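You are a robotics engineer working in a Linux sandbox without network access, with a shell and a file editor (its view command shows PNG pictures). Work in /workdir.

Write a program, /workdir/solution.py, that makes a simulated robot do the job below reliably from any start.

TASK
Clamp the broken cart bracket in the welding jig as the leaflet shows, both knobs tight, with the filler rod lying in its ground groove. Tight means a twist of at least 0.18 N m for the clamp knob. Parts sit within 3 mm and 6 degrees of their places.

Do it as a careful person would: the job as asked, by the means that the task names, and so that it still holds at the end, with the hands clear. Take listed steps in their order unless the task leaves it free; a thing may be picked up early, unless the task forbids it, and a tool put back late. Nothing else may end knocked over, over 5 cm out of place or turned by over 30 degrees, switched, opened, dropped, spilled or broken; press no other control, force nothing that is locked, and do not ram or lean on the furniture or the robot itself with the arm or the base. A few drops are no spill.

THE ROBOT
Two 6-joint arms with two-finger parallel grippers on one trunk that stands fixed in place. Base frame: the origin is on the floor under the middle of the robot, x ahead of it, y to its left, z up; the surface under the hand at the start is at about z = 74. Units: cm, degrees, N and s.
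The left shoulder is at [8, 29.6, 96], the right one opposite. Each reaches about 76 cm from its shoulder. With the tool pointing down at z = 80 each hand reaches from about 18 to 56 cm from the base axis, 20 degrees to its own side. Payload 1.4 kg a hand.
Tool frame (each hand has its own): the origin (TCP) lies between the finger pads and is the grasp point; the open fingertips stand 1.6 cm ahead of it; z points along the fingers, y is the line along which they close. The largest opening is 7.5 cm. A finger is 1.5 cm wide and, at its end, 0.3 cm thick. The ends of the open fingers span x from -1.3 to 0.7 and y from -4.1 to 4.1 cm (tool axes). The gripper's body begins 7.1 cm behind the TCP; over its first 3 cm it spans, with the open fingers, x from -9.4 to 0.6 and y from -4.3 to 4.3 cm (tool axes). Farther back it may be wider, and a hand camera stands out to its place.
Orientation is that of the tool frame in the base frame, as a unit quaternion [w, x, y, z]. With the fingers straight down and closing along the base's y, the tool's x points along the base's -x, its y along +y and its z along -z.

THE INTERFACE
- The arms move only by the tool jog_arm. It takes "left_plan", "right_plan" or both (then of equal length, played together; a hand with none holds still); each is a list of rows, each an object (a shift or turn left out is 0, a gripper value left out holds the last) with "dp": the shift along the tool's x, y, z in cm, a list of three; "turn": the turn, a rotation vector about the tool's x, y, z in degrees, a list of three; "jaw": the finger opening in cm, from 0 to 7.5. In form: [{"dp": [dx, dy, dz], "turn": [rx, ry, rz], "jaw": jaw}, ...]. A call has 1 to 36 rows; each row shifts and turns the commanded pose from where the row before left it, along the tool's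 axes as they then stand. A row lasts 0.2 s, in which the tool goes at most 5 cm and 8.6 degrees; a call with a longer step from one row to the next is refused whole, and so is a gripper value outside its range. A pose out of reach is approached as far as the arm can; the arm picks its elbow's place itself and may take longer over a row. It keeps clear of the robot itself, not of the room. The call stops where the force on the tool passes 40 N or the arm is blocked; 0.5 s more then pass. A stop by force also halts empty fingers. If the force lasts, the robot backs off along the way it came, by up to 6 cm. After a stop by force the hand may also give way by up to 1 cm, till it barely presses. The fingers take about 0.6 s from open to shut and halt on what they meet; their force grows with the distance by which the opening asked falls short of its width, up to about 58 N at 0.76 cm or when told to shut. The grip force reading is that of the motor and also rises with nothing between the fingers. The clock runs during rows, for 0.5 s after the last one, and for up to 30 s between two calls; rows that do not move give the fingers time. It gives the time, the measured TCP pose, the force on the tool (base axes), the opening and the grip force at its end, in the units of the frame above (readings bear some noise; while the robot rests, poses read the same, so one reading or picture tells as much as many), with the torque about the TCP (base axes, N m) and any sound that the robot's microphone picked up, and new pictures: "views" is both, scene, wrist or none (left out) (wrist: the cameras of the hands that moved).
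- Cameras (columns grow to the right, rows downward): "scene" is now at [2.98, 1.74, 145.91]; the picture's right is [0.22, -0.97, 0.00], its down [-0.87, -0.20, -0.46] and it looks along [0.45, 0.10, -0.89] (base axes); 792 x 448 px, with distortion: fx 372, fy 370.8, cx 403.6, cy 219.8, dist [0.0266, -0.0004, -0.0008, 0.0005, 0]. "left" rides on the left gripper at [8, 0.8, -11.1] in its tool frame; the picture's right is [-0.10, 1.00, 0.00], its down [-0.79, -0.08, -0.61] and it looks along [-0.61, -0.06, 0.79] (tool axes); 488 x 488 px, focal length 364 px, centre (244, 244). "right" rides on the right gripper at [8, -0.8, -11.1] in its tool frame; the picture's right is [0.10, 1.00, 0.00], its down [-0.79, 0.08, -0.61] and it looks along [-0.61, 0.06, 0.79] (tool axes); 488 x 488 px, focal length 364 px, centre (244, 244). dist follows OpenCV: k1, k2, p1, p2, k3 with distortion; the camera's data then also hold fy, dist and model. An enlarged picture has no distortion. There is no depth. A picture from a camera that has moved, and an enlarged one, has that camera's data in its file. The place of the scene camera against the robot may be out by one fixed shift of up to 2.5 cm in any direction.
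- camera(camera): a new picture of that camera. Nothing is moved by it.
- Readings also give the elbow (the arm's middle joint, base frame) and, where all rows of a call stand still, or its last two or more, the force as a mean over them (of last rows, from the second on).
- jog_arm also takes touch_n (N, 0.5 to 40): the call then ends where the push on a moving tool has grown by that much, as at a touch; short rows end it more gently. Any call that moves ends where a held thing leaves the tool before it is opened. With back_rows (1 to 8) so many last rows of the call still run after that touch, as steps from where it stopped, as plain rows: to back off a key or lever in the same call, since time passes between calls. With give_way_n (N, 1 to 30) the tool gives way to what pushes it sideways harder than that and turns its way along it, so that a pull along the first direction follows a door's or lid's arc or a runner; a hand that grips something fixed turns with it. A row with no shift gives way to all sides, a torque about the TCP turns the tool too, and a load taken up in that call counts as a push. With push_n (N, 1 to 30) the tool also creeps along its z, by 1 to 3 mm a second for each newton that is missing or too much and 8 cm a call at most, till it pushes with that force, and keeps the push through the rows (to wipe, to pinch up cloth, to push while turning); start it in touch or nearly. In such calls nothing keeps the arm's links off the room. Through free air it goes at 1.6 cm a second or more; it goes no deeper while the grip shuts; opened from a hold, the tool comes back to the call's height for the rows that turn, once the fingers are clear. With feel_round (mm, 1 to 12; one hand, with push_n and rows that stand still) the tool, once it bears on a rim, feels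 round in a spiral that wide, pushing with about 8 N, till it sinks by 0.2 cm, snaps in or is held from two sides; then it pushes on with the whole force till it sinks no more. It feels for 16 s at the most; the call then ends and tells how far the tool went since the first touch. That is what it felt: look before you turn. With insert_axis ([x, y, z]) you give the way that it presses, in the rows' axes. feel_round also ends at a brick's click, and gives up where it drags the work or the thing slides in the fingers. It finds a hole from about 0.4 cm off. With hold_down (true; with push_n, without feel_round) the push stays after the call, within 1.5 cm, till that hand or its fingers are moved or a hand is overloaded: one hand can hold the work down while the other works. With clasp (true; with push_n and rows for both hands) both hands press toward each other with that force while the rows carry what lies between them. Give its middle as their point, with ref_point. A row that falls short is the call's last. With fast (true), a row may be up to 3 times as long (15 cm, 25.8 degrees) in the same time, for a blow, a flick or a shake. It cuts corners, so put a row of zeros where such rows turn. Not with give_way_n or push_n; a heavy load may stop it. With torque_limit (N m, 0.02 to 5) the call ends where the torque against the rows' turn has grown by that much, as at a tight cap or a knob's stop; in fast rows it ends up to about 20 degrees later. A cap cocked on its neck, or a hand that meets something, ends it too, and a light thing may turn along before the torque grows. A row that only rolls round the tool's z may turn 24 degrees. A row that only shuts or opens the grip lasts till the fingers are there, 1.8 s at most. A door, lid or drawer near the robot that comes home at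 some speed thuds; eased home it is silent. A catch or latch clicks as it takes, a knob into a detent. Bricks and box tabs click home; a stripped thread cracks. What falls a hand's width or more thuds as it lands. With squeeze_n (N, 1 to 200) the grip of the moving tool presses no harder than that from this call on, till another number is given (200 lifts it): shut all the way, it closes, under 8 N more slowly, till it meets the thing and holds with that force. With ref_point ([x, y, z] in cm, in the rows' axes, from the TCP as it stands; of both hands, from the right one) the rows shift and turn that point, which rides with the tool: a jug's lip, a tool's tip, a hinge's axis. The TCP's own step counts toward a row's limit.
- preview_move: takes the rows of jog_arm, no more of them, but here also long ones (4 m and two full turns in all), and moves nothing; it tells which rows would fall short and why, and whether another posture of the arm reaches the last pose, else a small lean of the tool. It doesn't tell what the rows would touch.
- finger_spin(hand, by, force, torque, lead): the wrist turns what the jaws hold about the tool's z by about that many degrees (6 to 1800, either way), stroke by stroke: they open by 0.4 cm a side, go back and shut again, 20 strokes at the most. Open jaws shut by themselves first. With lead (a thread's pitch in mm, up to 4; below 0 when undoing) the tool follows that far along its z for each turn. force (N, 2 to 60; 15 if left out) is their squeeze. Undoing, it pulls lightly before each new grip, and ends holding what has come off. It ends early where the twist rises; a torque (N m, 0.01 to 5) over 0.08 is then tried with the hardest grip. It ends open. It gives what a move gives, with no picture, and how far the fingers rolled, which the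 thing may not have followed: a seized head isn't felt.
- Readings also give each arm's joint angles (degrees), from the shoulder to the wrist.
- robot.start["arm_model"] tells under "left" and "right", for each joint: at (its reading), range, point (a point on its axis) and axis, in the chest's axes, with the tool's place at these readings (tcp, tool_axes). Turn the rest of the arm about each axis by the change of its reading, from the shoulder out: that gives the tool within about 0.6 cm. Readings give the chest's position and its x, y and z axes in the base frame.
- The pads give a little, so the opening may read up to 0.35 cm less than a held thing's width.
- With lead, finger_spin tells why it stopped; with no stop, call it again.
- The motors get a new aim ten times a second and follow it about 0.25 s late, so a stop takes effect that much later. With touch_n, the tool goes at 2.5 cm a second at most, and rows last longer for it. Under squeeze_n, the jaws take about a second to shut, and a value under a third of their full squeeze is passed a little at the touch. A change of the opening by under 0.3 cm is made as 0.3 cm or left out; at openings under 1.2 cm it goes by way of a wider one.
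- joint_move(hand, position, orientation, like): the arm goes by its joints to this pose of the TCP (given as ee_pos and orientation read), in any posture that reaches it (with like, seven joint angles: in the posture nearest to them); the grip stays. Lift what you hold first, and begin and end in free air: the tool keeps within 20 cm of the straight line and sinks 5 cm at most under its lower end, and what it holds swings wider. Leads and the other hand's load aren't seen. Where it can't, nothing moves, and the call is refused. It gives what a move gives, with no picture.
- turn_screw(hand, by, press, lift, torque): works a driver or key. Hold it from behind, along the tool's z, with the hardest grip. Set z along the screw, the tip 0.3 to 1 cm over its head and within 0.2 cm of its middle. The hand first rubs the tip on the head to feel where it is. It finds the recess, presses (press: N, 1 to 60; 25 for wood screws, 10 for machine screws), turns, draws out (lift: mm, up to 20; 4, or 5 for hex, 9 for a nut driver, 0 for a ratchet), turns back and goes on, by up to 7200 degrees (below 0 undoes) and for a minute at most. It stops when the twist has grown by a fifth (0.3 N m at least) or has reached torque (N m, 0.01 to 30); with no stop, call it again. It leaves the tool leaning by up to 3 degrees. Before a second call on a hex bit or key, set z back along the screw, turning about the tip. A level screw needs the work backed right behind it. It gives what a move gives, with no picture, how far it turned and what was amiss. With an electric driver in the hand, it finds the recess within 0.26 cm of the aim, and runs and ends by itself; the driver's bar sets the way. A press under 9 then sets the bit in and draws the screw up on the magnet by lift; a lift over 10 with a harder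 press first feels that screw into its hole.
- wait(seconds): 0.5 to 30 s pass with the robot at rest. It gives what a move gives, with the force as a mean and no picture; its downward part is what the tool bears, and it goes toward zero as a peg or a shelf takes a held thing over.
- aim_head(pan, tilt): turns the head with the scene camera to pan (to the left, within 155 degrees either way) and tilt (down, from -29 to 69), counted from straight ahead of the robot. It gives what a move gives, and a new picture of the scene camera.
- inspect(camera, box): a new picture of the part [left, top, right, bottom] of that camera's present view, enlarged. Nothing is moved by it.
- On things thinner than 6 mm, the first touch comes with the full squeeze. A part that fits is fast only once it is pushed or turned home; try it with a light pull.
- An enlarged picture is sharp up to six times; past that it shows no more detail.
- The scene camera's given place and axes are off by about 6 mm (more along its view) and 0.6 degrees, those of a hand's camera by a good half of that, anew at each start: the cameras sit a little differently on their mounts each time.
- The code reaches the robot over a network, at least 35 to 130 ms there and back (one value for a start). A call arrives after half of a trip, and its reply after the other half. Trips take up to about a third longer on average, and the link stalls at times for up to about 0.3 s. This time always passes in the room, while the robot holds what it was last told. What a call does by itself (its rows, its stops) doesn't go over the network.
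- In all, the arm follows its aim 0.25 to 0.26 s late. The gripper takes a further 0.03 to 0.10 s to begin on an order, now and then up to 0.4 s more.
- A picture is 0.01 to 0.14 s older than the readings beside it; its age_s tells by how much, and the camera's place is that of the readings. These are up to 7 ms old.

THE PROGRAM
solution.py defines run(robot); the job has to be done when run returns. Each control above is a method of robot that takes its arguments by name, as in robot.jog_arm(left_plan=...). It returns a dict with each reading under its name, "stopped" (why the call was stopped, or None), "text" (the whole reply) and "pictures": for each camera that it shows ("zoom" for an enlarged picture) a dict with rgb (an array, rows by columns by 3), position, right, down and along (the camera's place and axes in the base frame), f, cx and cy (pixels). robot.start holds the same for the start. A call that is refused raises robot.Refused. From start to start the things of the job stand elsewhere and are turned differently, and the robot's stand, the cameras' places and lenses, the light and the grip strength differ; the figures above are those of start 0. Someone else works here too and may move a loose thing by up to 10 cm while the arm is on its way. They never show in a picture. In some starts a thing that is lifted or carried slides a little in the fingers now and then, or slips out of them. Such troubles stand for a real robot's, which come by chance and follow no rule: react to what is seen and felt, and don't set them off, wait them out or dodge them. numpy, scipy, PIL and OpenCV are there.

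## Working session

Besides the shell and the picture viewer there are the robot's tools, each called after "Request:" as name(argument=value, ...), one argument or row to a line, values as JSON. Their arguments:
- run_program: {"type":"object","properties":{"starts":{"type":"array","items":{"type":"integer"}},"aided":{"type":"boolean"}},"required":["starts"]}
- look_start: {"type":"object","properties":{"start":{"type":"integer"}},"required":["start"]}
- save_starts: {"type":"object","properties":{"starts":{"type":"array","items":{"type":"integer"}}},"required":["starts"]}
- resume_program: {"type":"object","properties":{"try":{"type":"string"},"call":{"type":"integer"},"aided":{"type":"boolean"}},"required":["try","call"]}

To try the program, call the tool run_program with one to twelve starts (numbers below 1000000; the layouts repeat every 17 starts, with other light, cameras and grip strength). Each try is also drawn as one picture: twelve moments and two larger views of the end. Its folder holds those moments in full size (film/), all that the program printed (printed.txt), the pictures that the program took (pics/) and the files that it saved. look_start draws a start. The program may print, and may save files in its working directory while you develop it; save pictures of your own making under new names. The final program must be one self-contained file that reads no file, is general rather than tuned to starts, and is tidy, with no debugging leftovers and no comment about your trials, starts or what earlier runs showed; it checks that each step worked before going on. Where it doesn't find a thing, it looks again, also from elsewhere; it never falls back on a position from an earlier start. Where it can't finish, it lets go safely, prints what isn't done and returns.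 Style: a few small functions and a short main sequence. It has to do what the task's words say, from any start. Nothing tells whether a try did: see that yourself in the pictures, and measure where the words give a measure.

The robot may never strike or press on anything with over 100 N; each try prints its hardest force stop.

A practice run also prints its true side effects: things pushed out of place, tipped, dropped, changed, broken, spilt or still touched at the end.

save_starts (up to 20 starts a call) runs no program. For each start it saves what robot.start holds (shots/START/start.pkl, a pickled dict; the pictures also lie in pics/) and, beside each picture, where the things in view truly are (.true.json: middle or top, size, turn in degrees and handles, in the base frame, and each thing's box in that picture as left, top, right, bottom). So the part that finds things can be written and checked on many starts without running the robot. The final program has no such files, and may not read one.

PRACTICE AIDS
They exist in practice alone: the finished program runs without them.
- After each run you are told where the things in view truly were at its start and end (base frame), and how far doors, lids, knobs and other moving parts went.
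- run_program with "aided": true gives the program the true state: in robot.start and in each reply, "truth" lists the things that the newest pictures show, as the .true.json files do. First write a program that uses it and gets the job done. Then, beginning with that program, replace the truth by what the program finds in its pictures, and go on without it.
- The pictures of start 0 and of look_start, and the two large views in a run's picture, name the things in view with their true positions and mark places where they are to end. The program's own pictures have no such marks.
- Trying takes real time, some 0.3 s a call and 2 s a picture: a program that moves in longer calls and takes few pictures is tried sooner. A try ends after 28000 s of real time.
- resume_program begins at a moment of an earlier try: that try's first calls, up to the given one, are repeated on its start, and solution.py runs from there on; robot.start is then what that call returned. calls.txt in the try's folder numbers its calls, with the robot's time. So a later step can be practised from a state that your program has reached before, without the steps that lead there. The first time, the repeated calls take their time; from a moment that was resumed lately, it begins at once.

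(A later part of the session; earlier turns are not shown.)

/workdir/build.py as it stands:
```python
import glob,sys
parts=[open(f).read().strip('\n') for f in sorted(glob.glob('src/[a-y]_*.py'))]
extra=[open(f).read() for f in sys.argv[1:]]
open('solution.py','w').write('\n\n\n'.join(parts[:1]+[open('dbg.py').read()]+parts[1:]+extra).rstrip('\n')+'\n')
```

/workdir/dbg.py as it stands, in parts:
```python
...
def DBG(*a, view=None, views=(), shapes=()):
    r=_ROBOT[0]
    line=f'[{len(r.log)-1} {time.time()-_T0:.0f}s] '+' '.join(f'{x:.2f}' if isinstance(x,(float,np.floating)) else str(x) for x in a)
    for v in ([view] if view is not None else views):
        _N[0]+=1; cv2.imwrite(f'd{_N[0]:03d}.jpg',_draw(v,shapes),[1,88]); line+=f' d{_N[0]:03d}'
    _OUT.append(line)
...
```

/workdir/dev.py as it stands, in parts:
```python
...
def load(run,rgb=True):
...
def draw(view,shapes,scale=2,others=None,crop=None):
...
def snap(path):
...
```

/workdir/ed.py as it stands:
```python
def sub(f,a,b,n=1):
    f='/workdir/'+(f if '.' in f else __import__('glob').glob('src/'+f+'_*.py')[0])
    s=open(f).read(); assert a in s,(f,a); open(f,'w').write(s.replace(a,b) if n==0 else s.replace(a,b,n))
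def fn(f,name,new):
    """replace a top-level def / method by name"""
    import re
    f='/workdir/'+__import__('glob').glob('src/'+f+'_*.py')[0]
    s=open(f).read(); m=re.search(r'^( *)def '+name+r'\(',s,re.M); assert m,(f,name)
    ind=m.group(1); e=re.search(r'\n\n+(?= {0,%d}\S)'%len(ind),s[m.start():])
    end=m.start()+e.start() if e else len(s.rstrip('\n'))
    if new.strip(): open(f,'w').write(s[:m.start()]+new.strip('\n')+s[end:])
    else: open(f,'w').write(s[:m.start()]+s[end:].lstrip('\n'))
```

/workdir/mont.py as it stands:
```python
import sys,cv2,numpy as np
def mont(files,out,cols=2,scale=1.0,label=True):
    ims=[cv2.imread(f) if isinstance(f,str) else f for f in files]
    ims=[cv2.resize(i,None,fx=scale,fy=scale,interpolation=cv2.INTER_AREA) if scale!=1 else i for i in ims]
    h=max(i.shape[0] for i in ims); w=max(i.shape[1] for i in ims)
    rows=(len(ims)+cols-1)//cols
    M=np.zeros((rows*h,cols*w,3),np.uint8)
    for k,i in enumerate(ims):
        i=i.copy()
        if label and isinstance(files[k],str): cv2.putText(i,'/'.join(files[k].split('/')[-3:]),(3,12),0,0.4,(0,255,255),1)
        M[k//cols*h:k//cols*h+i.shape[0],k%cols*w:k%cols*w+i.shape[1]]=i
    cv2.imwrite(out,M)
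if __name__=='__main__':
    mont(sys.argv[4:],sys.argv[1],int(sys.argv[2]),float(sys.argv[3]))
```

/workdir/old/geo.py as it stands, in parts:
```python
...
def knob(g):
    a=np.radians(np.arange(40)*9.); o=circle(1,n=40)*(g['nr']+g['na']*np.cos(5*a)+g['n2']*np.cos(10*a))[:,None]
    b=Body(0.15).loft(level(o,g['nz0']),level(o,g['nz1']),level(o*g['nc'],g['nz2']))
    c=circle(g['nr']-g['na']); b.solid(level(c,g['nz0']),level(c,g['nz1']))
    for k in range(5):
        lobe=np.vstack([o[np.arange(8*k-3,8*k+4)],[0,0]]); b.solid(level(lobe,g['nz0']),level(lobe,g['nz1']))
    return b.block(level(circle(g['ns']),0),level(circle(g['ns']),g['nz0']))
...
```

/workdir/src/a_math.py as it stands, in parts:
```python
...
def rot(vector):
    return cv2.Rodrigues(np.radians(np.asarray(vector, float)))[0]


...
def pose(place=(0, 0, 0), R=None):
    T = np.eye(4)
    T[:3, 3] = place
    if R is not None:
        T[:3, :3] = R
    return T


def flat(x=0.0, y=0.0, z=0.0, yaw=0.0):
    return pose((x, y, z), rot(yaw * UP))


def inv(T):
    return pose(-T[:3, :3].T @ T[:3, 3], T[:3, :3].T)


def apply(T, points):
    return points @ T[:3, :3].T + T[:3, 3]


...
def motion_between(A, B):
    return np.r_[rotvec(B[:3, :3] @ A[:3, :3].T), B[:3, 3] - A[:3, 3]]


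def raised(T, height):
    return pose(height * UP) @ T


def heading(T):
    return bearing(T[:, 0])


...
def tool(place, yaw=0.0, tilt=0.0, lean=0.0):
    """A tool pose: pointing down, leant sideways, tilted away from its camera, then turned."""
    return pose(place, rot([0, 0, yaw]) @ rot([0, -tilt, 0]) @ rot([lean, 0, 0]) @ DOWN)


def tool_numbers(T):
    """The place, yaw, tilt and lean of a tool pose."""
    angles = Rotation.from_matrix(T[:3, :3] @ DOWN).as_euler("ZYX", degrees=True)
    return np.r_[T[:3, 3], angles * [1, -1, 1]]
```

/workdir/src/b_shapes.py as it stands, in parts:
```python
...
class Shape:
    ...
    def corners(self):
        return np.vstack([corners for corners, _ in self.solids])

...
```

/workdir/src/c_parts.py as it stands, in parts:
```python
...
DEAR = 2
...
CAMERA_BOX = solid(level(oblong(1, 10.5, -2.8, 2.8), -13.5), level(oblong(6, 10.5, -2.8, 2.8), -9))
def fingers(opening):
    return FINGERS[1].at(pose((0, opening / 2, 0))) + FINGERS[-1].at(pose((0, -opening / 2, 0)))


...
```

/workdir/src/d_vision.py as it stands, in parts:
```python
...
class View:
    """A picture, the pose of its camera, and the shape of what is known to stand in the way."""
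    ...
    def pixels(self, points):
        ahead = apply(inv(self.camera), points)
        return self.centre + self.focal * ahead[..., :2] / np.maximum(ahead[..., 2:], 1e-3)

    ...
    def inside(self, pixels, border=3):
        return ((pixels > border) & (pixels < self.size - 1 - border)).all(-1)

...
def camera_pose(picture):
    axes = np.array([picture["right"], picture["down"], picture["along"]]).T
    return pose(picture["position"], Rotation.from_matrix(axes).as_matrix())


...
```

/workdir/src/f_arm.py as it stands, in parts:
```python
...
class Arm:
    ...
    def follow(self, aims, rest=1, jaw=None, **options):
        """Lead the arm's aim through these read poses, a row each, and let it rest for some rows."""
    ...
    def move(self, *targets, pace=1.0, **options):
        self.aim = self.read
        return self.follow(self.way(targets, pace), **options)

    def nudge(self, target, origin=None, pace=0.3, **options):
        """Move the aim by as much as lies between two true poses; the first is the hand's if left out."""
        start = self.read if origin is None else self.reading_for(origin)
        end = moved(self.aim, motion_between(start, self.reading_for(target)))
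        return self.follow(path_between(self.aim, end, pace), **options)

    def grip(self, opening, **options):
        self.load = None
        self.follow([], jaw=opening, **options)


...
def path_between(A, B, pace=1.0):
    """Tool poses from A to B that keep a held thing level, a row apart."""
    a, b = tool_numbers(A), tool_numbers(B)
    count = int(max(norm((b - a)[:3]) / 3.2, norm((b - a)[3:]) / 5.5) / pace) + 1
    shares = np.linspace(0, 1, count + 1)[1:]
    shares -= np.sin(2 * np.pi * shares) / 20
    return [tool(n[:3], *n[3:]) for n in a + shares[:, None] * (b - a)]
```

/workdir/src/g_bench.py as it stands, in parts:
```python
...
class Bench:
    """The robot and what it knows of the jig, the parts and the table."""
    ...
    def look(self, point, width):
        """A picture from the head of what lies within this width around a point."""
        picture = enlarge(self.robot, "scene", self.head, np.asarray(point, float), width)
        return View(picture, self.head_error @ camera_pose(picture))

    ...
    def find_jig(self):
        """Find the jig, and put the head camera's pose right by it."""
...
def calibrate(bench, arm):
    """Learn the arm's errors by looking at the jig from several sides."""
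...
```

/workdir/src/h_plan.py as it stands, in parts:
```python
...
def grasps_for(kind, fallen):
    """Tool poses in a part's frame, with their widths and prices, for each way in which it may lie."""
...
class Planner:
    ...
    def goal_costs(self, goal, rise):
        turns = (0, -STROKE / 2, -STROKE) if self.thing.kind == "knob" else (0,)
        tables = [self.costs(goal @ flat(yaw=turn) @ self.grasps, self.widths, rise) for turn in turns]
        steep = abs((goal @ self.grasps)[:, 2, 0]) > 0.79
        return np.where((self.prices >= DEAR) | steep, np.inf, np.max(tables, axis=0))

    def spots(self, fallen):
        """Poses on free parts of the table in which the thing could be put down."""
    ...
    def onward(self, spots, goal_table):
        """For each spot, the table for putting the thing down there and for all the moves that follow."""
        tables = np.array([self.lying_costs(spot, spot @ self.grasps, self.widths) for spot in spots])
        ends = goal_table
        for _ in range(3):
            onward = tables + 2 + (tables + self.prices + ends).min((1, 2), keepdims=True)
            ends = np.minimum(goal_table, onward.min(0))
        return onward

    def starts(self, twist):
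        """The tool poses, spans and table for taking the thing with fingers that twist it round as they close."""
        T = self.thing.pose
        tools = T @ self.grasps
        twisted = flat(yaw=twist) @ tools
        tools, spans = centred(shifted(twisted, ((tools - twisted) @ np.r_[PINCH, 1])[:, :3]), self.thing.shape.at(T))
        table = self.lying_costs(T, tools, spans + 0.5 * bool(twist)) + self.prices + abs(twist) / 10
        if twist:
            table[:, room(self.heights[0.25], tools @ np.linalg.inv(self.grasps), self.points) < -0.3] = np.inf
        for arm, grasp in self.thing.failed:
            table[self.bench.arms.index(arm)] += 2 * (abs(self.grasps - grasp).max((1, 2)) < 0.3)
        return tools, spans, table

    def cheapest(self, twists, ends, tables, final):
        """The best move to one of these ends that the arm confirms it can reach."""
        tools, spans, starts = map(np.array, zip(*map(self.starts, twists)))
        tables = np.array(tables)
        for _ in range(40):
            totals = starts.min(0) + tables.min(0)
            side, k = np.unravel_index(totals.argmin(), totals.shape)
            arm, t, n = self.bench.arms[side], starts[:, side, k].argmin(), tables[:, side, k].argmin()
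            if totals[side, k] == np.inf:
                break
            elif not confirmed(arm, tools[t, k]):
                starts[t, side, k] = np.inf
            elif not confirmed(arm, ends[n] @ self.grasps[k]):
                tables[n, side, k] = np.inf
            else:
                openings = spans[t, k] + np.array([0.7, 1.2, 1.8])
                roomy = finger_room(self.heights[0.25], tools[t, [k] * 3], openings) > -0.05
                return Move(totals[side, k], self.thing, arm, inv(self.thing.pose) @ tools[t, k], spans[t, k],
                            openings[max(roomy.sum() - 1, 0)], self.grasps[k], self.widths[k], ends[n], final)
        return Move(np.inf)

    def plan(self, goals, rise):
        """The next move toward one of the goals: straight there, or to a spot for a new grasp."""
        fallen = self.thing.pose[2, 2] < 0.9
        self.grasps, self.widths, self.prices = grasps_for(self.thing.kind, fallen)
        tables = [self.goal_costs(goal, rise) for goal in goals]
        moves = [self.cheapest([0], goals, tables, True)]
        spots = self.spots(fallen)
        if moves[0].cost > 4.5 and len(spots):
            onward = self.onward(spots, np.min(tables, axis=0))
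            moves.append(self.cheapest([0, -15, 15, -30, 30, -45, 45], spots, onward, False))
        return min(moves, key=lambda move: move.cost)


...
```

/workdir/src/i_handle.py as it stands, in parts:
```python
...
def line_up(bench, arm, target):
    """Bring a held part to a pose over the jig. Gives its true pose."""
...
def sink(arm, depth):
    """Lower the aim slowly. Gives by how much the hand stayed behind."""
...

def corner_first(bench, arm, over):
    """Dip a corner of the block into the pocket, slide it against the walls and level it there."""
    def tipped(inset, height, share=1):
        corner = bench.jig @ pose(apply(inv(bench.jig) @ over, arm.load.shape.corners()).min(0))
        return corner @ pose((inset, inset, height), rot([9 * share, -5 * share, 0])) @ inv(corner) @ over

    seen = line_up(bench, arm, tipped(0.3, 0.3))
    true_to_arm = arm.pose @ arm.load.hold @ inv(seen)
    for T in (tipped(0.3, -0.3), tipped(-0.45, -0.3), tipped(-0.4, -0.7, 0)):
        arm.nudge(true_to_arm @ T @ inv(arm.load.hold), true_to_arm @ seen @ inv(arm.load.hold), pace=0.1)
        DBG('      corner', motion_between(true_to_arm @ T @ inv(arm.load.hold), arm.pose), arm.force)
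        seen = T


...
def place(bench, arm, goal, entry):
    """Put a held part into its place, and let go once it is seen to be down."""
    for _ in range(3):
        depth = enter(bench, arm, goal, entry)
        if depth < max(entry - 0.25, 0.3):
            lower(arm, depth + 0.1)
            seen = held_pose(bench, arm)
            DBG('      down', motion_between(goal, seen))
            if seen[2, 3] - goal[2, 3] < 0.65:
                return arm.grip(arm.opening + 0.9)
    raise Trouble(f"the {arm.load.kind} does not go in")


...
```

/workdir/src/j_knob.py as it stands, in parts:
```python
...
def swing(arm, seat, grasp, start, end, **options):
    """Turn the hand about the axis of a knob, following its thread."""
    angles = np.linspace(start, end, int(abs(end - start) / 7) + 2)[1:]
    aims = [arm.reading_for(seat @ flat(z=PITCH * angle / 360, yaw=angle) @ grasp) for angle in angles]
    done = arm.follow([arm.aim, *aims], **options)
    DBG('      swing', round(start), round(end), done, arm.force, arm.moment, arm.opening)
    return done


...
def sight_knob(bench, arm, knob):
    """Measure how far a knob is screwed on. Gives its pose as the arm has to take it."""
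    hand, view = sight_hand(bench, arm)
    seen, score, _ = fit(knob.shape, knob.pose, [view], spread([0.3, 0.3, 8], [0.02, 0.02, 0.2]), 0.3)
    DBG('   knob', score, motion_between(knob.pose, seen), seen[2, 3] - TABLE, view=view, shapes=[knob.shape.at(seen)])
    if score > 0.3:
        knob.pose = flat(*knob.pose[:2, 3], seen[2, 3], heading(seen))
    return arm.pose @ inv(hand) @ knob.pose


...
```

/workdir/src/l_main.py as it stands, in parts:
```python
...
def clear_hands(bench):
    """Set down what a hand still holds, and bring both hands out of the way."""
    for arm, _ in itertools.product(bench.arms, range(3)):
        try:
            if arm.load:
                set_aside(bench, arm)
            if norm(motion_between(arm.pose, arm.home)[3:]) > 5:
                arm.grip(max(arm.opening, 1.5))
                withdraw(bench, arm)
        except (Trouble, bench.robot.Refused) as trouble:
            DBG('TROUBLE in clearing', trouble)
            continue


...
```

```bash
cd /workdir && grep -n "STEP knob" runs/026_start1/dbg.txt | cut -c1-200; n=$(grep -n "STEP knob" runs/026_start1/dbg.txt | tail -1 | cut -d: -f1); sed -n "$n,\$p" runs/026_start1/dbg.txt | cut -c1-190 | grep -v "swing.*True" | head -60
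```

```text
213:[424 804s] STEP knob left 0.59 [29.69 10.21 76.74 51.05 15.   -0.  ] [50.42 11.8  82.83  5.8  15.    0.  ] twist 0.00 [-0.37  0.25  2.73] 5.21
305:[543 1005s] STEP knob left 1.70 [ 39.49 -18.25  76.58 -15.06  45.    -0.  ] [ 50.     3.57  82.65 -30.2   45.     0.  ] twist 0.00 [-0.62  0.64  2.55] 5.21
[543 1005s] STEP knob left 1.70 [ 39.49 -18.25  76.58 -15.06  45.    -0.  ] [ 50.     3.57  82.65 -30.2   45.     0.  ] twist 0.00 [-0.62  0.64  2.55] 5.21
[543 1005s]    travel left [ 39.49 -18.25  80.88 -15.06  45.    -0.  ] hits 0 3 cruise 80.89
[546 1010s]    locate knob 0.48 [-0.36  0.31  1.   -0.27  0.24  0.14] d091
[548 1011s]    locate knob 0.48 [ 0.03  0.1   0.05 -0.04  0.04  0.02] d092
[550 1013s]    gripped 3.21 3.41 3.41 [ 0.15  0.07  0.23  0.01  0.02 -0.08] [-2.2  3.9  0.4]
[551 1015s]    travel left [ 50.06   3.53  85.24 -30.2   45.07   0.  ] hits 0 3 cruise 85.74
[555 1022s]    measure 0.67 slid [-0.92  0.74 -0.09 -0.04  0.03 -0.1 ] hand [ 0.45 -0.46  0.44  0.1  -0.07 -0.09] d093 d094
[555 1022s]       miss [-1.13  0.1  -0.    0.1  -0.   -2.19] 0.10
[557 1024s]       miss [-0.4   0.32 -0.    0.    0.22 -0.17] 0.22
[559 1026s]       miss [-0.14  0.21 -0.   -0.06  0.04 -0.03] 0.07
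[560 1027s]       sink 0.81 [ 0.15  0.21 -0.2  -0.13  0.04 -0.67] [-5.2  4.1  9.2] [ 0.1  -0.05  0.02]
[561 1028s]       at [ 0.28 -0.05  0.82 -0.05  0.02 -0.17]
[563 1033s]       sink -1.10 [ 0.25 -0.31 -0.05  0.09  0.02  0.23] [ -3.8  -3.  -10.4] [-0.24  0.15  0.03]
[564 1034s]       sink 0.90 [-0.17  0.14 -0.14 -0.09 -0.03 -0.15] [ 3.2 -0.8  2.3] [0.19 0.01 0.  ]
[567 1037s]    knob 0.56 [ 0.08 -0.13 -0.4  -0.03 -0.03 -0.02] 6.08 d095
[579 1064s]    knob 0.53 [ 0.16 -0.12 -3.22 -0.02 -0.03  0.01] 5.96 d096
[591 1087s]    knob 0.52 [ 0.22 -0.33 -5.37 -0.02 -0.03  0.  ] 5.84 d097
[603 1120s]    knob 0.46 [  0.15  -0.09 -15.42   0.02   0.01  -0.01] 5.71 d098
[605 1125s]    short ['left hand out of reach, approached as far as the arm can: row 11 (row 11: joint 4 at its end (1 is at the shoulder); short by 0.3 cm and 7.0 degrees)'] [ -3.4   -3.19 
[605 1125s]       swing 0 -73 False [  1.5  -3.3 -16.4] [-0.32  0.31 -0.03] 3.30
[606 1125s]    short ['left hand out of reach, approached as far as the arm can: row 2 (row 2: joint 4 at its end (1 is at the shoulder); short by 2.0 cm and 6.0 degrees)'] [-1.45 -0.24 -6.4
[606 1125s]       swing -60 -66 False [ 3.9 -3.4 -0.9] [ 0.57  0.61 -0.02] 3.30
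[608 1127s]    short ['left hand out of reach, approached as far as the arm can: row 3 (row 3: joint 4 at its end (1 is at the shoulder); short by 1.1 cm and 0.0 degrees)'] [ 0.9   2.55  1.1
[608 1128s]    travel left [ 22.  32. 107. -25.  36.   0.] hits 0 3 cruise 107.00
[609 1128s]    travel left [ 22.  32. 107. -25.  36.   0.] hits 0 5 cruise 107.00
[610 1128s]    travel left [ 22.  32. 107. -25.  36.   0.] hits 0 5 cruise 107.00
[611 1128s]    travel left [ 22.  32. 107. -25.  36.   0.] hits 0 5 cruise 107.00
[613 1130s]    stop jog_arm stopped in row 3 (left hand): the held thing left the tool; the commanded pose is now the measured one
[613 1130s]    short ['left hand out of reach, approached as far as the arm can: row 2 (row 2: joint 4 at its end (1 is at the shoulder); short by 1.1 cm and 0.0 degrees)', 'stopped in row 3
[613 1130s] TROUBLE in clearing the left arm did not get to where it should
[615 1131s]    short ['left hand out of reach, approached as far as the arm can: row 3 (row 3: joint 4 at its end (1 is at the shoulder); short by 1.1 cm and 0.0 degrees)'] [ 0.04  0.34 -0.0
[615 1131s]    travel left [ 22.  32. 107. -25.  36.   0.] hits 0 3 cruise 107.00
[617 1134s] spent {'camera': (114, 84), 'jog_arm': (333, 553), 'aim_head': (1, 2), 'inspect': (94, 80), 'preview_move': (75, 36)}
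```

```bash
cd /workdir && for s in 2 9 10; do echo == $s; awk '/STEP block/{f=1} /STEP pin/{f=0} f' runs/026_start$s/dbg.txt | grep "STEP\|measure\|corner\| at \|down\|SEATED" | cut -c1-170; done; grep -h " down \[" runs/026_start*/dbg.txt | wc -l
```

```text
== 2
[50 231s] STEP block right 0.26 [32.6  18.4  76.8  66.39 30.    0.  ] [48.4  -3.69 77.49  0.2  30.   -0.  ] twist 0.00 [-0.68  0.    2.8 ] 5.00
[62 251s]    measure 0.76 slid [ 0.67  0.82  0.4   0.04 -0.05 -0.25] hand [-0.03  0.38 -0.06  0.14  0.12 -0.06] d019 d020
[77 267s]       corner [ 0.21  0.02 -0.36  0.01 -0.02  0.23] [-1.2 -1.2 -3.4]
[78 268s]       corner [ 0.73 -0.94 -0.39  0.45  0.28  0.25] [ 2.4  2.  -4.3]
[79 273s]       corner [ 0.84 -1.07  0.08  0.29  0.25  0.43] [-1.4 -2.3 -3.3]
[80 275s]       at [ 0.94 -0.75 -0.02 -0.12 -0.08 -0.1 ]
[84 280s]    measure 0.76 slid [-0.12  0.09  0.12  0.01  0.01 -0.01] hand [ 0.02  0.47  0.18  0.08  0.24 -0.06] d021 d022
[91 289s]       corner [-0.09  0.07  0.08 -0.   -0.    0.11] [-1.  -0.9 -2.7]
[92 290s]       corner [ 0.5  -0.87 -0.16  0.39  0.29  0.26] [ 2.1  2.2 -4.1]
[93 295s]       corner [ 0.37 -0.88 -0.13  0.24  0.22  0.67] [-1.9 -1.4  2.4]
[94 297s]       at [ 0.59 -0.68 -0.22 -0.09 -0.23  0.19]
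[98 303s]    measure 0.74 slid [-0.01  0.06 -0.04  0.    0.   -0.  ] hand [-0.03  0.4  -0.09  0.12  0.14 -0.04] d023 d024
[103 309s]       corner [ 0.23 -0.25  0.21  0.13  0.06  0.29] [-1.1 -0.2 -3.3]
[104 310s]       corner [ 0.84 -0.74  0.26  0.3   0.37  0.32] [ 1.3  0.3 -4.4]
[105 315s]       corner [ 0.97 -0.57  0.23  0.2   0.18  0.68] [-2.4 -1.8  2.8]
[106 316s]       at [ 1.   -0.56  0.07 -0.02 -0.34  0.18]
[110 325s]    put down 0.81 [-0.33  0.11 -0.4  -0.01  0.03  0.03] d025
[125 342s] STEP block left 0.19 [ 38.49  -1.01  76.82 -89.94  25.    -0.  ] [48.48 -3.69 77.51  0.2  25.    0.  ] twist 0.00 [ 0.6  -0.    2.82] 5.00
[138 368s]    measure 0.79 slid [ 1.07  1.21  0.03  0.18 -0.01 -0.31] hand [ 0.01  0.67 -0.32  0.01 -0.31 -0.06] d028 d029
[147 381s]       corner [ 0.15 -0.16 -0.22 -0.07  0.07  0.06] [ 1.7 -1.1 -4.2]
[148 383s]       corner [ 0.79 -0.91 -0.5   0.26  0.28  0.26] [-0.4  1.2 -2.7]
[149 389s]       corner [ 0.82 -1.08  0.07  0.23  0.28  0.17] [ 1.4 -1.2 -3.2]
[150 390s]       at [ 1.   -1.05  0.25 -0.09 -0.04 -0.44]
[154 395s]       down [ 0.99 -1.03  0.23 -0.09 -0.04  0.52]
[161 406s] SEATED block 0.90 [0.22 0.05 0.42 0.05 0.   0.1 ] d030 d031 d032
== 9
[50 225s] STEP block left 0.47 [ 54.44  -1.32  76.76 -58.3   35.     0.  ] [41.81 -7.53 77.45  0.37 35.    0.  ] twist 0.00 [ 0.75 -0.    2.76] 5.00
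[62 242s]    measure 0.78 slid [-0.25 -0.69 -0.5  -0.1   0.02 -0.06] hand [ 0.07  0.47 -0.36  0.08 -0.2  -0.16] d019 d020
[69 250s]       corner [ 0.18 -0.18  0.07  0.02  0.02  0.22] [ 0.3 -0.8 -3.2]
[70 251s]       corner [-0.06 -0.08 -0.13  0.08 -0.17  0.31] [-0.7 -0.1 -2.7]
[71 256s]       corner [ 0.1  -0.41 -0.29  0.16 -0.1   0.59] [-1.7  1.7  1.2]
[72 257s]       at [ 0.05 -0.46 -0.18 -0.41 -0.75  0.08]
[76 264s]    measure 0.78 slid [ 0.04 -1.82  0.64 -0.07 -0.05 -0.13] hand [ 0.05  0.58 -0.39  0.01 -0.23 -0.14] d021 d022
[85 276s]       corner [ 0.17  0.18  0.19 -0.07 -0.04  0.22] [-0.9  0.8 -3.3]
[86 277s]       corner [ 0.97 -0.66  0.34  0.21  0.32  0.37] [ 0.8  1.9 -2.7]
[87 284s]       corner [ 1.04 -1.08  0.17  0.32  0.34  0.12] [ 0.7 -0.2 -3.4]
[88 285s]       at [ 1.22 -1.04  0.49 -0.15 -0.06 -0.53]
[90 287s]       down [ 1.3  -0.91  0.49 -0.17 -0.06  0.44]
[97 296s] SEATED block 0.89 [0.16 0.09 0.17 0.03 0.03 0.09] d023 d024 d025
== 10
[50 235s] STEP block right 0.31 [ 30.83   9.19  76.83 152.23  20.     0.  ] [45.94 -2.21 77.52  0.08 20.   -0.  ] twist 0.00 [-0.52  0.    2.83] 5.00
[63 260s]    measure 0.75 slid [-0.01  1.17  0.33  0.19 -0.03 -0.19] hand [-0.06  0.39  0.31  0.03  0.28 -0.03] d019 d020
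[74 275s]       corner [ 0.29  0.04 -0.05  0.02 -0.06  0.2 ] [-0.4 -0.1 -1.7]
[75 276s]       corner [ 1.06 -0.76 -0.29  0.43  0.22  0.16] [ 2.5  1.5 -3.9]
[76 281s]       corner [ 1.77 -0.66 -0.14  0.21  0.25  0.43] [-1.2 -1.9 -3.7]
[77 283s]       at [ 1.91 -0.35 -0.09 -0.11 -0.11 -0.14]
[81 288s]    measure 0.77 slid [ 0.1  -0.48 -0.01 -0.01  0.01  0.02] hand [-0.04  0.32 -0.17  0.16  0.07 -0.06] d021 d022
[94 302s]       corner [-0.    0.04 -0.12  0.1  -0.07  0.08] [-0.5  1.  -2.4]
[95 304s]       corner [ 0.58 -1.14 -0.07  0.48  0.26  0.01] [ 1.5  1.9 -3.7]
[96 308s]       corner [ 0.87 -0.48 -0.04  0.35  0.2   0.14] [-2.5 -2.1 -3.3]
[97 309s]       at [ 0.93 -0.19 -0.07 -0.09 -0.1  -0.45]
[100 312s]       down [ 0.81 -0.07 -0.12 -0.1  -0.09  0.13]
[107 319s] SEATED block 0.91 [ 0.12  0.09 -0.   -0.05 -0.06  0.1 ] d023 d024 d025
96
```

```bash
cd /workdir && python3 - <<'E'
from ed import *
fn('i','corner_first','''def corner_first(bench, arm, over):
    """Dip a corner of the block into the pocket, slide it against the walls and level it there."""
    def tipped(inset, height, share=1):
        corner = bench.jig @ pose(apply(inv(bench.jig) @ over, arm.load.shape.corners()).min(0))
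        return corner @ pose((inset, inset, height), rot([9 * share, -5 * share, 0])) @ inv(corner) @ over

    seen = line_up(bench, arm, tipped(0.3, 0.3))
    dipped, cornered, levelled = (arm.pose @ arm.load.hold @ inv(seen) @ T @ inv(arm.load.hold)
                                  for T in (tipped(0.3, -0.35), tipped(-0.45, -0.35), tipped(-0.4, -0.8, 0)))
    for target, origin in ((dipped, None), (dipped, None), (cornered, dipped), (levelled, cornered)):
        arm.nudge(target, origin, pace=0.1)
        DBG('      corner', motion_between(target, arm.pose), arm.force)''')
sub('i','dipped, cornered, levelled = (','dipped, cornered, sunk = (')
sub('i','(levelled, cornered)','(sunk, cornered)')
sub('i','if seen[2, 3] - goal[2, 3] < 0.65:','if seen[2, 3] - goal[2, 3] < max(entry / 2, 0.65):')
sub('i','and let go once it is seen to be down."""','and let go once it is seen to be well in."""')
sub('j','''    done = arm.follow([arm.aim, *aims], **options)''','''    done = arm.follow([arm.aim, *path_between(arm.aim, aims[0], 1.4), *aims[1:]], **options)''')
sub('j','knob.pose = flat(*knob.pose[:2, 3], seen[2, 3], heading(seen))','knob.pose = raised(knob.pose, seen[2, 3] - knob.pose[2, 3])')
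sub('l','arm.grip(max(arm.opening, 1.5))','arm.grip(arm.opening + 1)')
# planner: shared penalties and confirmations
sub('h','''        for arm, grasp in self.thing.failed:
            table[self.bench.arms.index(arm)] += 2 * (abs(self.grasps - grasp).max((1, 2)) < 0.3)
''','')
sub('h','''        self.grasps, self.widths, self.prices = grasps_for(self.thing.kind, fallen)
        tables = [self.goal_costs(goal, rise) for goal in goals]
''','''        self.grasps, self.widths, prices = grasps_for(self.thing.kind, fallen)
        self.prices = np.array([prices, prices], float)
        for arm, grasp in self.thing.failed:
            self.prices[self.bench.arms.index(arm)] += abs(self.grasps - grasp).max((1, 2)) < 0.3
        tables = np.array([np.where(prices < DEAR, self.goal_costs(goal, rise), np.inf) for goal in goals])
''')
sub('h','return np.where((self.prices >= DEAR) | steep, np.inf, np.max(tables, axis=0))','return np.where(steep, np.inf, np.max(tables, axis=0))')
sub('h','        tables = np.array(tables)\n','')
sub('h','''        ends = goal_table
        for _ in range(3):''','''        tables += (np.maximum(apply_height(spots) - 3.5, 0))[:, None, None] if False else 0
        ends = goal_table
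        for _ in range(3):''')
sub('h','''        tables += (np.maximum(apply_height(spots) - 3.5, 0))[:, None, None] if False else 0
''','''        tables += 3 * (spots[:, 2, 2, None, None] < 0.9)
''')
E
grep -n "def onward" -A10 src/h_plan.py; grep -h "corner" runs/026_start*/dbg.txt | awk '{print $9}' | tr -d ']' | paste - - - | head -20
```

```text
126:    def onward(self, spots, goal_table):
127-        """For each spot, the table for putting the thing down there and for all the moves that follow."""
128-        tables = np.array([self.lying_costs(spot, spot @ self.grasps, self.widths) for spot in spots])
129-        tables += 3 * (spots[:, 2, 2, None, None] < 0.9)
130-        ends = goal_table
131-        for _ in range(3):
132-            onward = tables + 2 + (tables + self.prices + ends).min((1, 2), keepdims=True)
133-            ends = np.minimum(goal_table, onward.min(0))
134-        return onward
135-
136-    def starts(self, twist):
-0.01	0.32	0.26
-0.02	0.31	0.27
-0.06	0.22	0.25
0.08	0.26	0.2
-0.01	0.38	0.3
0.25	0.34	0.26
-0.02	0.28	0.25
0.11	0.29	0.22
0.06	0.37	0.18
0.07	0.28	0.28
0.18	0.31	0.36
0.26	0.3	0.25
0.25	0.36	0.36
0.07	0.31	0.21
0.02	0.31	-0.1
-0.04	0.32	0.34
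```

```bash
cd /workdir && cp runs/026_start3/film/$(ls runs/026_start3/film | tail -1) v/a.png; ls runs/026_start3/film; ls runs/026_start3/pics | tail -5
```

```text
00_0s.png
01_25s.png
02_46s.png
03_92s.png
04_114s.png
05_143s.png
06_181s.png
07_233s.png
08_273s.png
09_343s.png
10_409s.png
11_506s.png
423_zoom.png
424_zoom.json
424_zoom.png
425_zoom.json
425_zoom.png
```

```bash
cd /workdir && cat > t20.py <<'E'
from dev import *
f=sorted(glob.glob('runs/026_start3/snap_*plan*'))
print([x[-18:] for x in f])
b,kind,goal,entry=snap(f[-1])
t=[t for t in b.things if t.kind=='strap' and not t.placed][0]
print(inv(b.jig)@t.pose, heading(inv(b.jig)@t.pose))
print(apply(inv(b.jig)@t.pose,np.array([[x,y,0] for x in (-4.24,3.52) for y in (-1.08,1.08)])))
L=load('026_start3',False)
z=[e[2]['pictures']['zoom'] for e in L if e[0]=='inspect'][-4:]
ims=[]
for p in z:
    p['rgb']=cv2.imread(p['file'])[:,:,::-1].copy()
    v=View(p,b.head_error@camera_pose(p))
    if v.inside(v.pixels(t.pose[:3,3]),20): ims.append(draw(v,[],3,crop=(t.pose[:3,3],12)))
cv2.imwrite('v/a.png',ims[0])
E
python3 t20.py
```

```text
['snap_0049_plan.pkl', 'snap_0096_plan.pkl', 'snap_0136_plan.pkl', 'snap_0177_plan.pkl', 'snap_0211_plan.pkl', 'snap_0250_plan.pkl', 'snap_0299_plan.pkl', 'snap_0334_plan.pkl', 'snap_0377_plan.pkl', 'snap_0381_plan.pkl', 'snap_0385_plan.pkl', 'snap_0389_plan.pkl']
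[[ 0.08  1.   -0.   -8.15]
 [-1.    0.08 -0.    9.76]
 [-0.    0.    1.    0.  ]
 [ 0.    0.    0.    1.  ]] -85.20722082000846
[[-9.58 13.89  0.  ]
 [-7.43 14.07  0.  ]
 [-8.93  6.16  0.  ]
 [-6.78  6.34  0.  ]]
```

View /workdir/v/a.png

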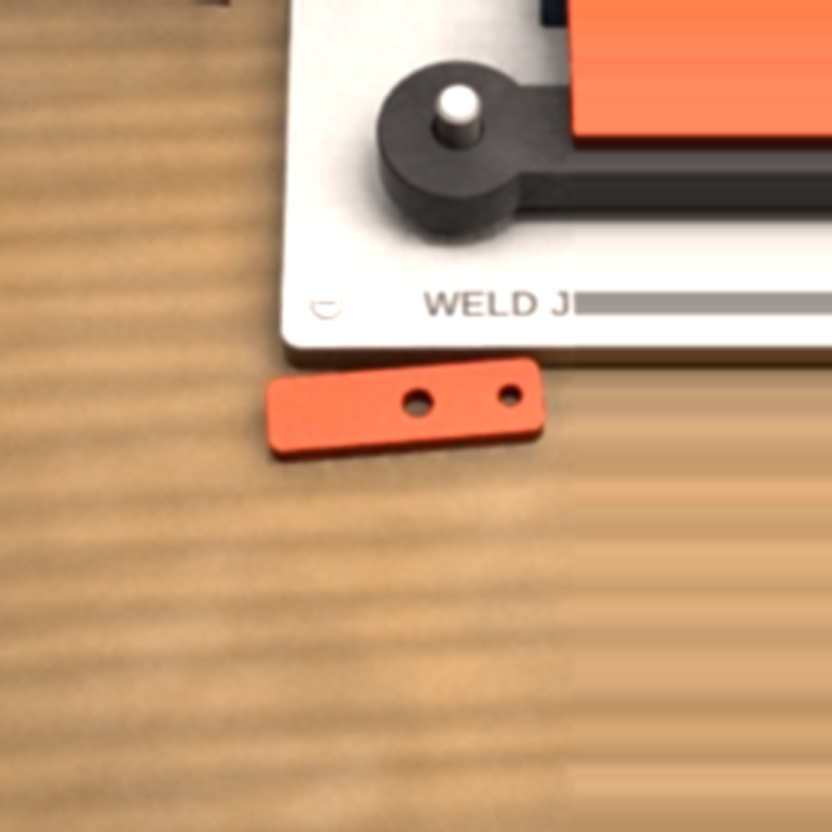

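```bash
cd /workdir && cat > x7.py <<'E'
@logged
def run(robot):
    bench = Bench(robot)
    for arm in bench.arms:
        arm.move(arm.home, rest=4)
    bench.find_jig()
    arm = bench.arms[0]
    calibrate(bench, arm)
    for tilt in (50, 55, 60, 68):
        arm.move(tool((64, 38, 90), 8, tilt), rest=8, jaw=4)
        arm.move(tool((64, 38, 75.5 + max(0, (tilt - 47) * 0.25) + 2), 8, tilt), rest=8)
        if tilt == 55:
            cv2.imwrite('side.png', bench.arms[1].look(np.array([55, 38, 80]), 30).image[:, :, ::-1].clip(0, 255))
        lag = 0
        for k in range(30):
            lag += sink(arm, 0.3)
            T = arm.pose
            DBG(tilt, tool_numbers(T), 'lag', lag, 'tips', apply(T, fingers(4).corners())[:, 2].min() - 74, 'cam', apply(T, CAMERA_BOX.corners())[:, 2].min() - 74, arm.force, arm.moment)
            if lag > 0.9:
                break
        arm.nudge(raised(arm.pose, 4))
    arm.move(arm.home)
E
python3 build.py x7.py
```

```text
(no output)
```

Request:
run_program(
  starts=[0],
)

```text
start 0: the program ran to its end; ended at 149 s after 112 calls; force stops 2, the hardest at 42 N; side effects: none; picture: runs/027_start0/film.png
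truly, at the start (base frame, cm): backing block middle [31.6, 0.7, 75.0], turned 177.0 degrees; heel bar middle [41.0, -15.5, 75.4], turned -175.0 degrees; locating pin middle [37.3, 23.4, 77.2], turned -73.0 degrees; locating pin middle [38.6, 19.2, 77.2], turned -73.0 degrees; round bracket half middle [57.0, 23.2, 75.0], turned 96.0 degrees; square bracket half middle [63.1, -30.6, 75.0], turned -112.0 degrees; clamp strap middle [37.5, 41.2, 74.5], turned 102.0 degrees; clamp strap middle [24.4, 6.3, 74.5], turned -57.0 degrees; filler rod middle [39.8, -21.3, 75.6], turned -73.0 degrees; clamp knob middle [37.0, -29.0, 75.1], turned 79.0 degrees; clamp knob middle [56.5, -7.3, 75.1], turned -80.0 degrees; drink holder middle [27.5, -48.8, 76.8], turned -90.0 degrees; console lid middle [36.5, -44.5, 75.2], turned -90.0 degrees; ball cup middle [44.5, -40.5, 75.1], turned -90.0 degrees; ball cup middle [44.5, -47.1, 75.1], turned -90.0 degrees; pin block middle [37.9, 21.3, 75.1], turned -73.0 degrees
truly, at the end (base frame, cm): backing block middle [31.6, 0.7, 75.0], turned 177.0 degrees; heel bar middle [41.0, -15.5, 75.4], turned -175.0 degrees; locating pin middle [37.3, 23.4, 77.2], turned -73.0 degrees; locating pin middle [38.6, 19.2, 77.2], turned -73.0 degrees; round bracket half middle [57.0, 23.2, 75.0], turned 96.0 degrees; square bracket half middle [63.1, -30.6, 75.0], turned -112.0 degrees; clamp strap middle [37.5, 41.2, 74.5], turned 102.0 degrees; clamp strap middle [24.4, 6.3, 74.5], turned -57.0 degrees; filler rod middle [39.8, -21.3, 75.6], turned -73.0 degrees; clamp knob middle [37.0, -29.0, 75.1], turned 79.0 degrees; clamp knob middle [56.5, -7.3, 75.1], turned -80.0 degrees; drink holder middle [27.5, -48.8, 76.8], turned -90.0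 degrees; pin block middle [37.9, 21.3, 75.1], turned -73.0 degrees; console lid middle [36.5, -44.5, 75.2], turned -90.0 degrees; rod rest middle [39.8, -21.3, 74.8], turned -73.0 degrees; ball cup middle [44.5, -40.5, 75.1], turned -90.0 degrees
[ WARN:0@46.858] global loadsave.cpp:1063 imwrite_ Unsupported depth image for selected encoder is fallbacked to CV_8U.
```

```bash
cd /workdir && grep "tips\|stop" runs/027_start0/dbg.txt | cut -c1-170 | awk '{print}' | cut -d' ' -f3- 
```

```text
50 [63.81 38.   77.89  8.53 49.64 -0.61] lag -0.06 tips 2.39 cam 1.70 [0.2 0.  0.9] [0.02 0.02 0.  ]
50 [63.81 38.   77.54  8.53 49.63 -0.61] lag -0.10 tips 2.04 cam 1.35 [ 0.4  0.6 -0.1] [-0.02  0.    0.  ]
50 [63.78 38.   77.33  8.53 49.63 -0.61] lag -0.02 tips 1.83 cam 1.14 [0.9 0.7 0.4] [0.01 0.01 0.  ]
50 [63.81 37.96 77.07  8.53 49.73 -0.61] lag 0.02 tips 1.56 cam 0.85 [0.3 0.8 0. ] [-0.03  0.01 -0.04]
50 [63.76 37.96 76.71  8.52 49.63 -0.6 ] lag -0.04 tips 1.20 cam 0.52 [-1.1 -0.5  0.5] [0.03 0.01 0.01]
50 [63.8  38.03 76.31  8.52 49.48 -0.6 ] lag -0.14 tips 0.80 cam 0.15 [-1.8  0.   0.2] [ 0.04  0.   -0.04]
50 [63.77 37.98 76.02  8.53 49.63 -0.61] lag -0.13 tips 0.52 cam -0.17 [-0.8  0.2  1.3] [-0.01  0.05 -0.01]
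50 [63.8  37.99 75.79  8.53 49.73 -0.62] lag -0.06 tips 0.29 cam -0.42 [-0.1  0.7  1. ] [ 0.01  0.02 -0.01]
50 [63.85 38.04 75.67  8.57 50.04 -0.66] lag 0.12 tips 0.17 cam -0.62 [-3.7 -0.2  5.4] [0.08 0.11 0.09]
50 [63.93 38.08 75.59  8.56 50.15 -0.39] lag 0.34 tips 0.10 cam -0.72 [-6.4 -1.7  7.7] [0.14 0.1  0.1 ]
50 [64.13 38.16 75.5   8.67 50.72 -0.07] lag 0.55 tips 0.03 cam -0.93 [-5.8 -0.9  9.8] [0.16 0.16 0.11]
50 [64.24 38.25 75.42  8.61 51.08  0.06] lag 0.77 tips -0.05 cam -1.10 [-10.6  -2.   13.6] [0.26 0.18 0.21]
50 [64.37 38.32 75.35  8.56 51.49  0.18] lag 1.01 tips -0.11 cam -1.27 [-11.9  -2.4  15.6] [0.27 0.24 0.26]
55 [64.27 37.8  79.38  7.64 54.88  0.22] lag 0.01 tips 3.98 cam 1.97 [ 0.  -0.3  0.2] [ 0.    0.03 -0.01]
55 [64.26 37.85 79.14  7.65 54.88  0.2 ] lag 0.07 tips 3.74 cam 1.72 [0.4 0.  0.7] [-0.01  0.01  0.02]
55 [64.24 37.79 78.84  7.63 54.88  0.22] lag 0.07 tips 3.43 cam 1.42 [-0.6  0.6  0.6] [-0.02 -0.02 -0.02]
55 [64.27 37.77 78.65  7.63 54.88  0.22] lag 0.18 tips 3.25 cam 1.24 [ 1.  -0.6 -0.5] [-0.01  0.02 -0.03]
55 [64.25 37.75 78.3   7.63 54.88  0.23] lag 0.13 tips 2.90 cam 0.88 [-1.1  0.5  0.3] [-0.02  0.05  0.01]
55 [64.25 37.81 77.97  7.64 54.88  0.22] lag 0.10 tips 2.56 cam 0.55 [-0.1 -0.1  1.6] [ 0.02  0.06 -0.03]
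55 [64.23 37.8  77.73  7.64 54.88  0.22] lag 0.16 tips 2.33 cam 0.32 [-0.3 -0.6  0.8] [ 0.03  0.   -0.02]
55 [64.22 37.8  77.44  7.64 54.88  0.22] lag 0.17 tips 2.04 cam 0.03 [-0.6 -0.1  1.7] [-0.02  0.02  0.02]
55 [64.17 37.88 77.05  7.82 54.77  0.13] lag 0.08 tips 1.65 cam -0.34 [-0.1 -0.1 -0.7] [ 0.   -0.01  0.01]
55 [64.22 37.84 76.77  7.64 54.78  0.22] lag 0.10 tips 1.36 cam -0.62 [-1.7  0.6  0.6] [-0.01 -0.03 -0.01]
55 [64.24 37.85 76.52  7.65 54.97  0.2 ] lag 0.15 tips 1.12 cam -0.92 [-1.  -0.4  0.2] [-0.02  0.06 -0.06]
55 [64.17 37.89 76.12  7.82 54.77  0.13] lag 0.05 tips 0.72 cam -1.27 [-1.4  0.5  1.1] [-0.02  0.   -0.01]
55 [64.19 37.91 75.94  7.66 54.97  0.19] lag 0.17 tips 0.54 cam -1.50 [-1.3 -0.2  0.4] [ 0.    0.06 -0.01]
55 [64.17 37.92 75.64  7.83 54.87  0.11] lag 0.17 tips 0.24 cam -1.77 [-2.5 -0.7  1.1] [0.03 0.05 0.02]
55 [64.29 37.89 75.59  7.69 55.28  0.16] lag 0.42 tips 0.19 cam -1.92 [-2.8 -0.5  4.5] [0.04 0.04 0.01]
55 [64.36 37.94 75.53  7.49 55.55  0.52] lag 0.66 tips 0.13 cam -2.05 [-6.1 -0.4  8.8] [0.02 0.64 0.04]
55 [64.33 37.99 75.41  7.78 55.44  0.24] lag 0.84 tips 0.02 cam -2.14 [-10.5  -1.6  13. ] [-0.01  0.94  0.11]
55 [64.36 37.99 75.29  7.59 55.29  0.33] lag 1.02 tips -0.10 cam -2.22 [-13.5  -1.3  20.5] [-0.04  1.71  0.09]
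60 [64.07 37.92 80.62  8.39 60.14 -0.46] lag 0.05 tips 5.31 cam 1.98 [-0.5 -1.3 -0.1] [-0.02  0.02  0.  ]
60 [64.07 37.95 80.21  8.38 60.08 -0.46] lag -0.05 tips 4.90 cam 1.59 [-2.1  0.2 -0.1] [-0.02  0.04  0.  ]
60 [64.09 37.89 80.08  8.33 60.14 -0.56] lag 0.11 tips 4.77 cam 1.44 [-0.9  0.5  0.4] [0.   0.04 0.  ]
60 [64.09 37.92 79.77  8.2  60.15 -0.36] lag 0.10 tips 4.46 cam 1.13 [-0.1  0.6  0.8] [-0.01 -0.01 -0.02]
60 [64.03 37.94 79.41  8.21 60.15 -0.36] lag 0.05 tips 4.11 cam 0.78 [0.7 0.5 1. ] [ 0.01 -0.02  0.02]
60 [64.08 37.92 79.12  8.33 60.14 -0.57] lag 0.05 tips 3.81 cam 0.48 [ 0.9 -0.8 -0.2] [0.   0.02 0.02]
60 [64.11 37.87 78.76  8.32 60.14 -0.55] lag -0.00 tips 3.45 cam 0.13 [0.7 0.3 0.3] [0.01 0.05 0.  ]
60 [64.12 37.9  78.49  8.32 60.14 -0.56] lag 0.03 tips 3.18 cam -0.15 [-0.3 -0.4  0.5] [0. 0. 0.]
60 [64.09 37.97 78.15  8.21 60.15 -0.37] lag -0.02 tips 2.84 cam -0.49 [-0.8 -0.5  0.5] [ 0.01 -0.01 -0.02]
60 [64.1  37.98 77.86  8.38 60.08 -0.46] lag -0.01 tips 2.55 cam -0.77 [-1.2  0.5  0. ] [0.   0.03 0.05]
60 [64.11 37.92 77.65  8.33 60.14 -0.57] lag 0.09 tips 2.34 cam -0.99 [-0.5  0.7  1.1] [ 0.    0.02 -0.01]
60 [64.14 37.93 77.28  8.31 59.98 -0.55] lag 0.02 tips 1.97 cam -1.32 [-0.9  0.6 -0.1] [0.01 0.01 0.02]
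60 [64.19 37.88 77.02  8.32 60.14 -0.55] lag 0.06 tips 1.71 cam -1.61 [-0.6  0.2  0.9] [-0.02  0.    0.  ]
60 [64.19 38.03 76.8   8.22 60.14 -0.38] lag 0.14 tips 1.50 cam -1.83 [-2.1 -0.1  5.3] [-0.1   0.87  0.05]
60 [64.17 37.95 76.71  8.19 60.08 -0.35] lag 0.35 tips 1.41 cam -1.91 [-3.9 -0.4 11.4] [-0.25  1.86 -0.01]
60 [64.15 37.94 76.57  8.31 59.98 -0.55] lag 0.50 tips 1.25 cam -2.04 [-5.6 -1.3 16.9] [-0.35  2.7  -0.03]
60 [64.13 37.92 76.38  8.23 59.41 -0.48] lag 0.62 tips 1.06 cam -2.09 [-7.5 -1.1 21.7] [-0.49  3.61 -0.04]
60 [64.11 37.94 76.23  8.09 59.26 -0.25] lag 0.76 tips 0.91 cam -2.20 [-8.2 -0.8 28.7] [-0.65  4.8  -0.09]
60 [64.12 37.98 76.    8.35 58.74 -0.51] lag 0.84 tips 0.67 cam -2.32 [-11.   -0.8  34.6] [-0.78  5.75 -0.04]
60 [64.   38.01 75.65  8.21 58.49 -0.28] lag 0.78 tips 0.31 cam -2.61 [-8.6 -0.7 36.6] [-0.85  6.23 -0.02]
   stop jog_arm stopped in row 2 (left hand): the force on the tool passed its limit at 42 N (the readings are from after the stop); the commanded pose is now th
   short ['stopped in row 2 (left hand): the force on the tool passed its limit at 42 N (the readings are from after the stop); the commanded pose is now the mea
60 [64.12 38.07 76.16  8.22 58.5  -0.3 ] lag inf tips 0.83 cam -2.09 [-3.4 -1.5 15.3] [-0.29  2.43  0.01]
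68 [63.94 38.05 82.79  7.38 67.72  0.6 ] lag -0.09 tips 7.64 cam 2.47 [-0.6 -0.2  0.5] [-0.01  0.01  0.02]
68 [63.92 38.12 82.51  7.4  67.72  0.57] lag -0.07 tips 7.36 cam 2.19 [-0.7 -0.6 -0.2] [-0.01  0.04 -0.01]
68 [63.92 38.13 82.19  7.4  67.72  0.57] lag -0.09 tips 7.05 cam 1.88 [-0.5  0.3  0.3] [-0.03  0.02 -0.01]
68 [63.91 38.14 81.81  7.41 67.72  0.57] lag -0.17 tips 6.66 cam 1.49 [ 0.8  0.4 -0.2] [-0.03  0.04  0.  ]
68 [63.95 38.13 81.57  7.4  67.72  0.58] lag -0.10 tips 6.43 cam 1.26 [-0.5 -0.3  0.2] [ 0.01 -0.01  0.03]
68 [64.01 38.08 81.35  7.38 67.72  0.6 ] lag -0.03 tips 6.21 cam 1.03 [0.6 0.  0.9] [-0.03  0.02  0.01]
68 [63.99 38.1  80.97  7.35 67.72  0.47] lag -0.11 tips 5.82 cam 0.65 [-1.  -0.6  0.5] [0.03 0.02 0.  ]
68 [64.03 38.09 80.6   7.37 67.65  0.6 ] lag -0.17 tips 5.46 cam 0.30 [-1.3  0.2  0.8] [ 0.   -0.01 -0.01]
68 [64.01 38.13 80.38  7.36 67.72  0.46] lag -0.10 tips 5.24 cam 0.07 [ 0.3 -0.5  0.8] [0.   0.01 0.  ]
68 [63.98 38.07 80.1   7.33 67.72  0.48] lag -0.07 tips 4.96 cam -0.21 [-0.7 -0.1  0.5] [-0.02 -0.01 -0.01]
68 [63.89 38.06 79.75  7.36 67.65  0.61] lag -0.13 tips 4.60 cam -0.55 [-0.9  0.8  0.4] [0.01 0.01 0.  ]
68 [63.85 38.13 79.46  7.39 67.65  0.58] lag -0.12 tips 4.31 cam -0.84 [-1.5 -0.8 -0.1] [ 0.01  0.01 -0.02]
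68 [63.92 38.09 79.09  7.37 67.65  0.6 ] lag -0.18 tips 3.95 cam -1.21 [-1.8  0.4  1.1] [ 0.01 -0.01  0.01]
68 [63.93 38.11 78.88  7.39 67.72  0.59] lag -0.10 tips 3.73 cam -1.44 [-1.1 -0.1  3.7] [-0.08  0.5   0.  ]
68 [63.92 38.08 78.81  7.32 67.65  0.48] lag 0.13 tips 3.66 cam -1.49 [-4.4 -0.6  8.2] [-0.2   1.34 -0.07]
68 [63.92 38.07 78.64  7.31 67.56  0.5 ] lag 0.26 tips 3.49 cam -1.64 [-7.7 -0.6 18. ] [-0.42  3.09 -0.06]
68 [63.9  38.1  78.48  7.34 67.4   0.63] lag 0.41 tips 3.33 cam -1.76 [-10.4  -0.7  23.6] [-0.58  4.09 -0.02]
68 [63.89 38.16 78.33  7.32 66.99  0.66] lag 0.56 tips 3.17 cam -1.82 [-12.7  -1.3  30.4] [-0.7   5.27 -0.03]
   stop jog_arm stopped in row 2 (left hand): the force on the tool passed its limit at 42 N (the readings are from after the stop); the commanded pose is now t
   short ['stopped in row 2 (left hand): the force on the tool passed its limit at 42 N (the readings are from after the stop); the commanded pose is now the me
68 [63.96 38.12 78.52  7.44 66.66  0.45] lag inf tips 3.35 cam -1.57 [-1.5 -0.4  6.5] [-0.12  0.89  0.  ]
```

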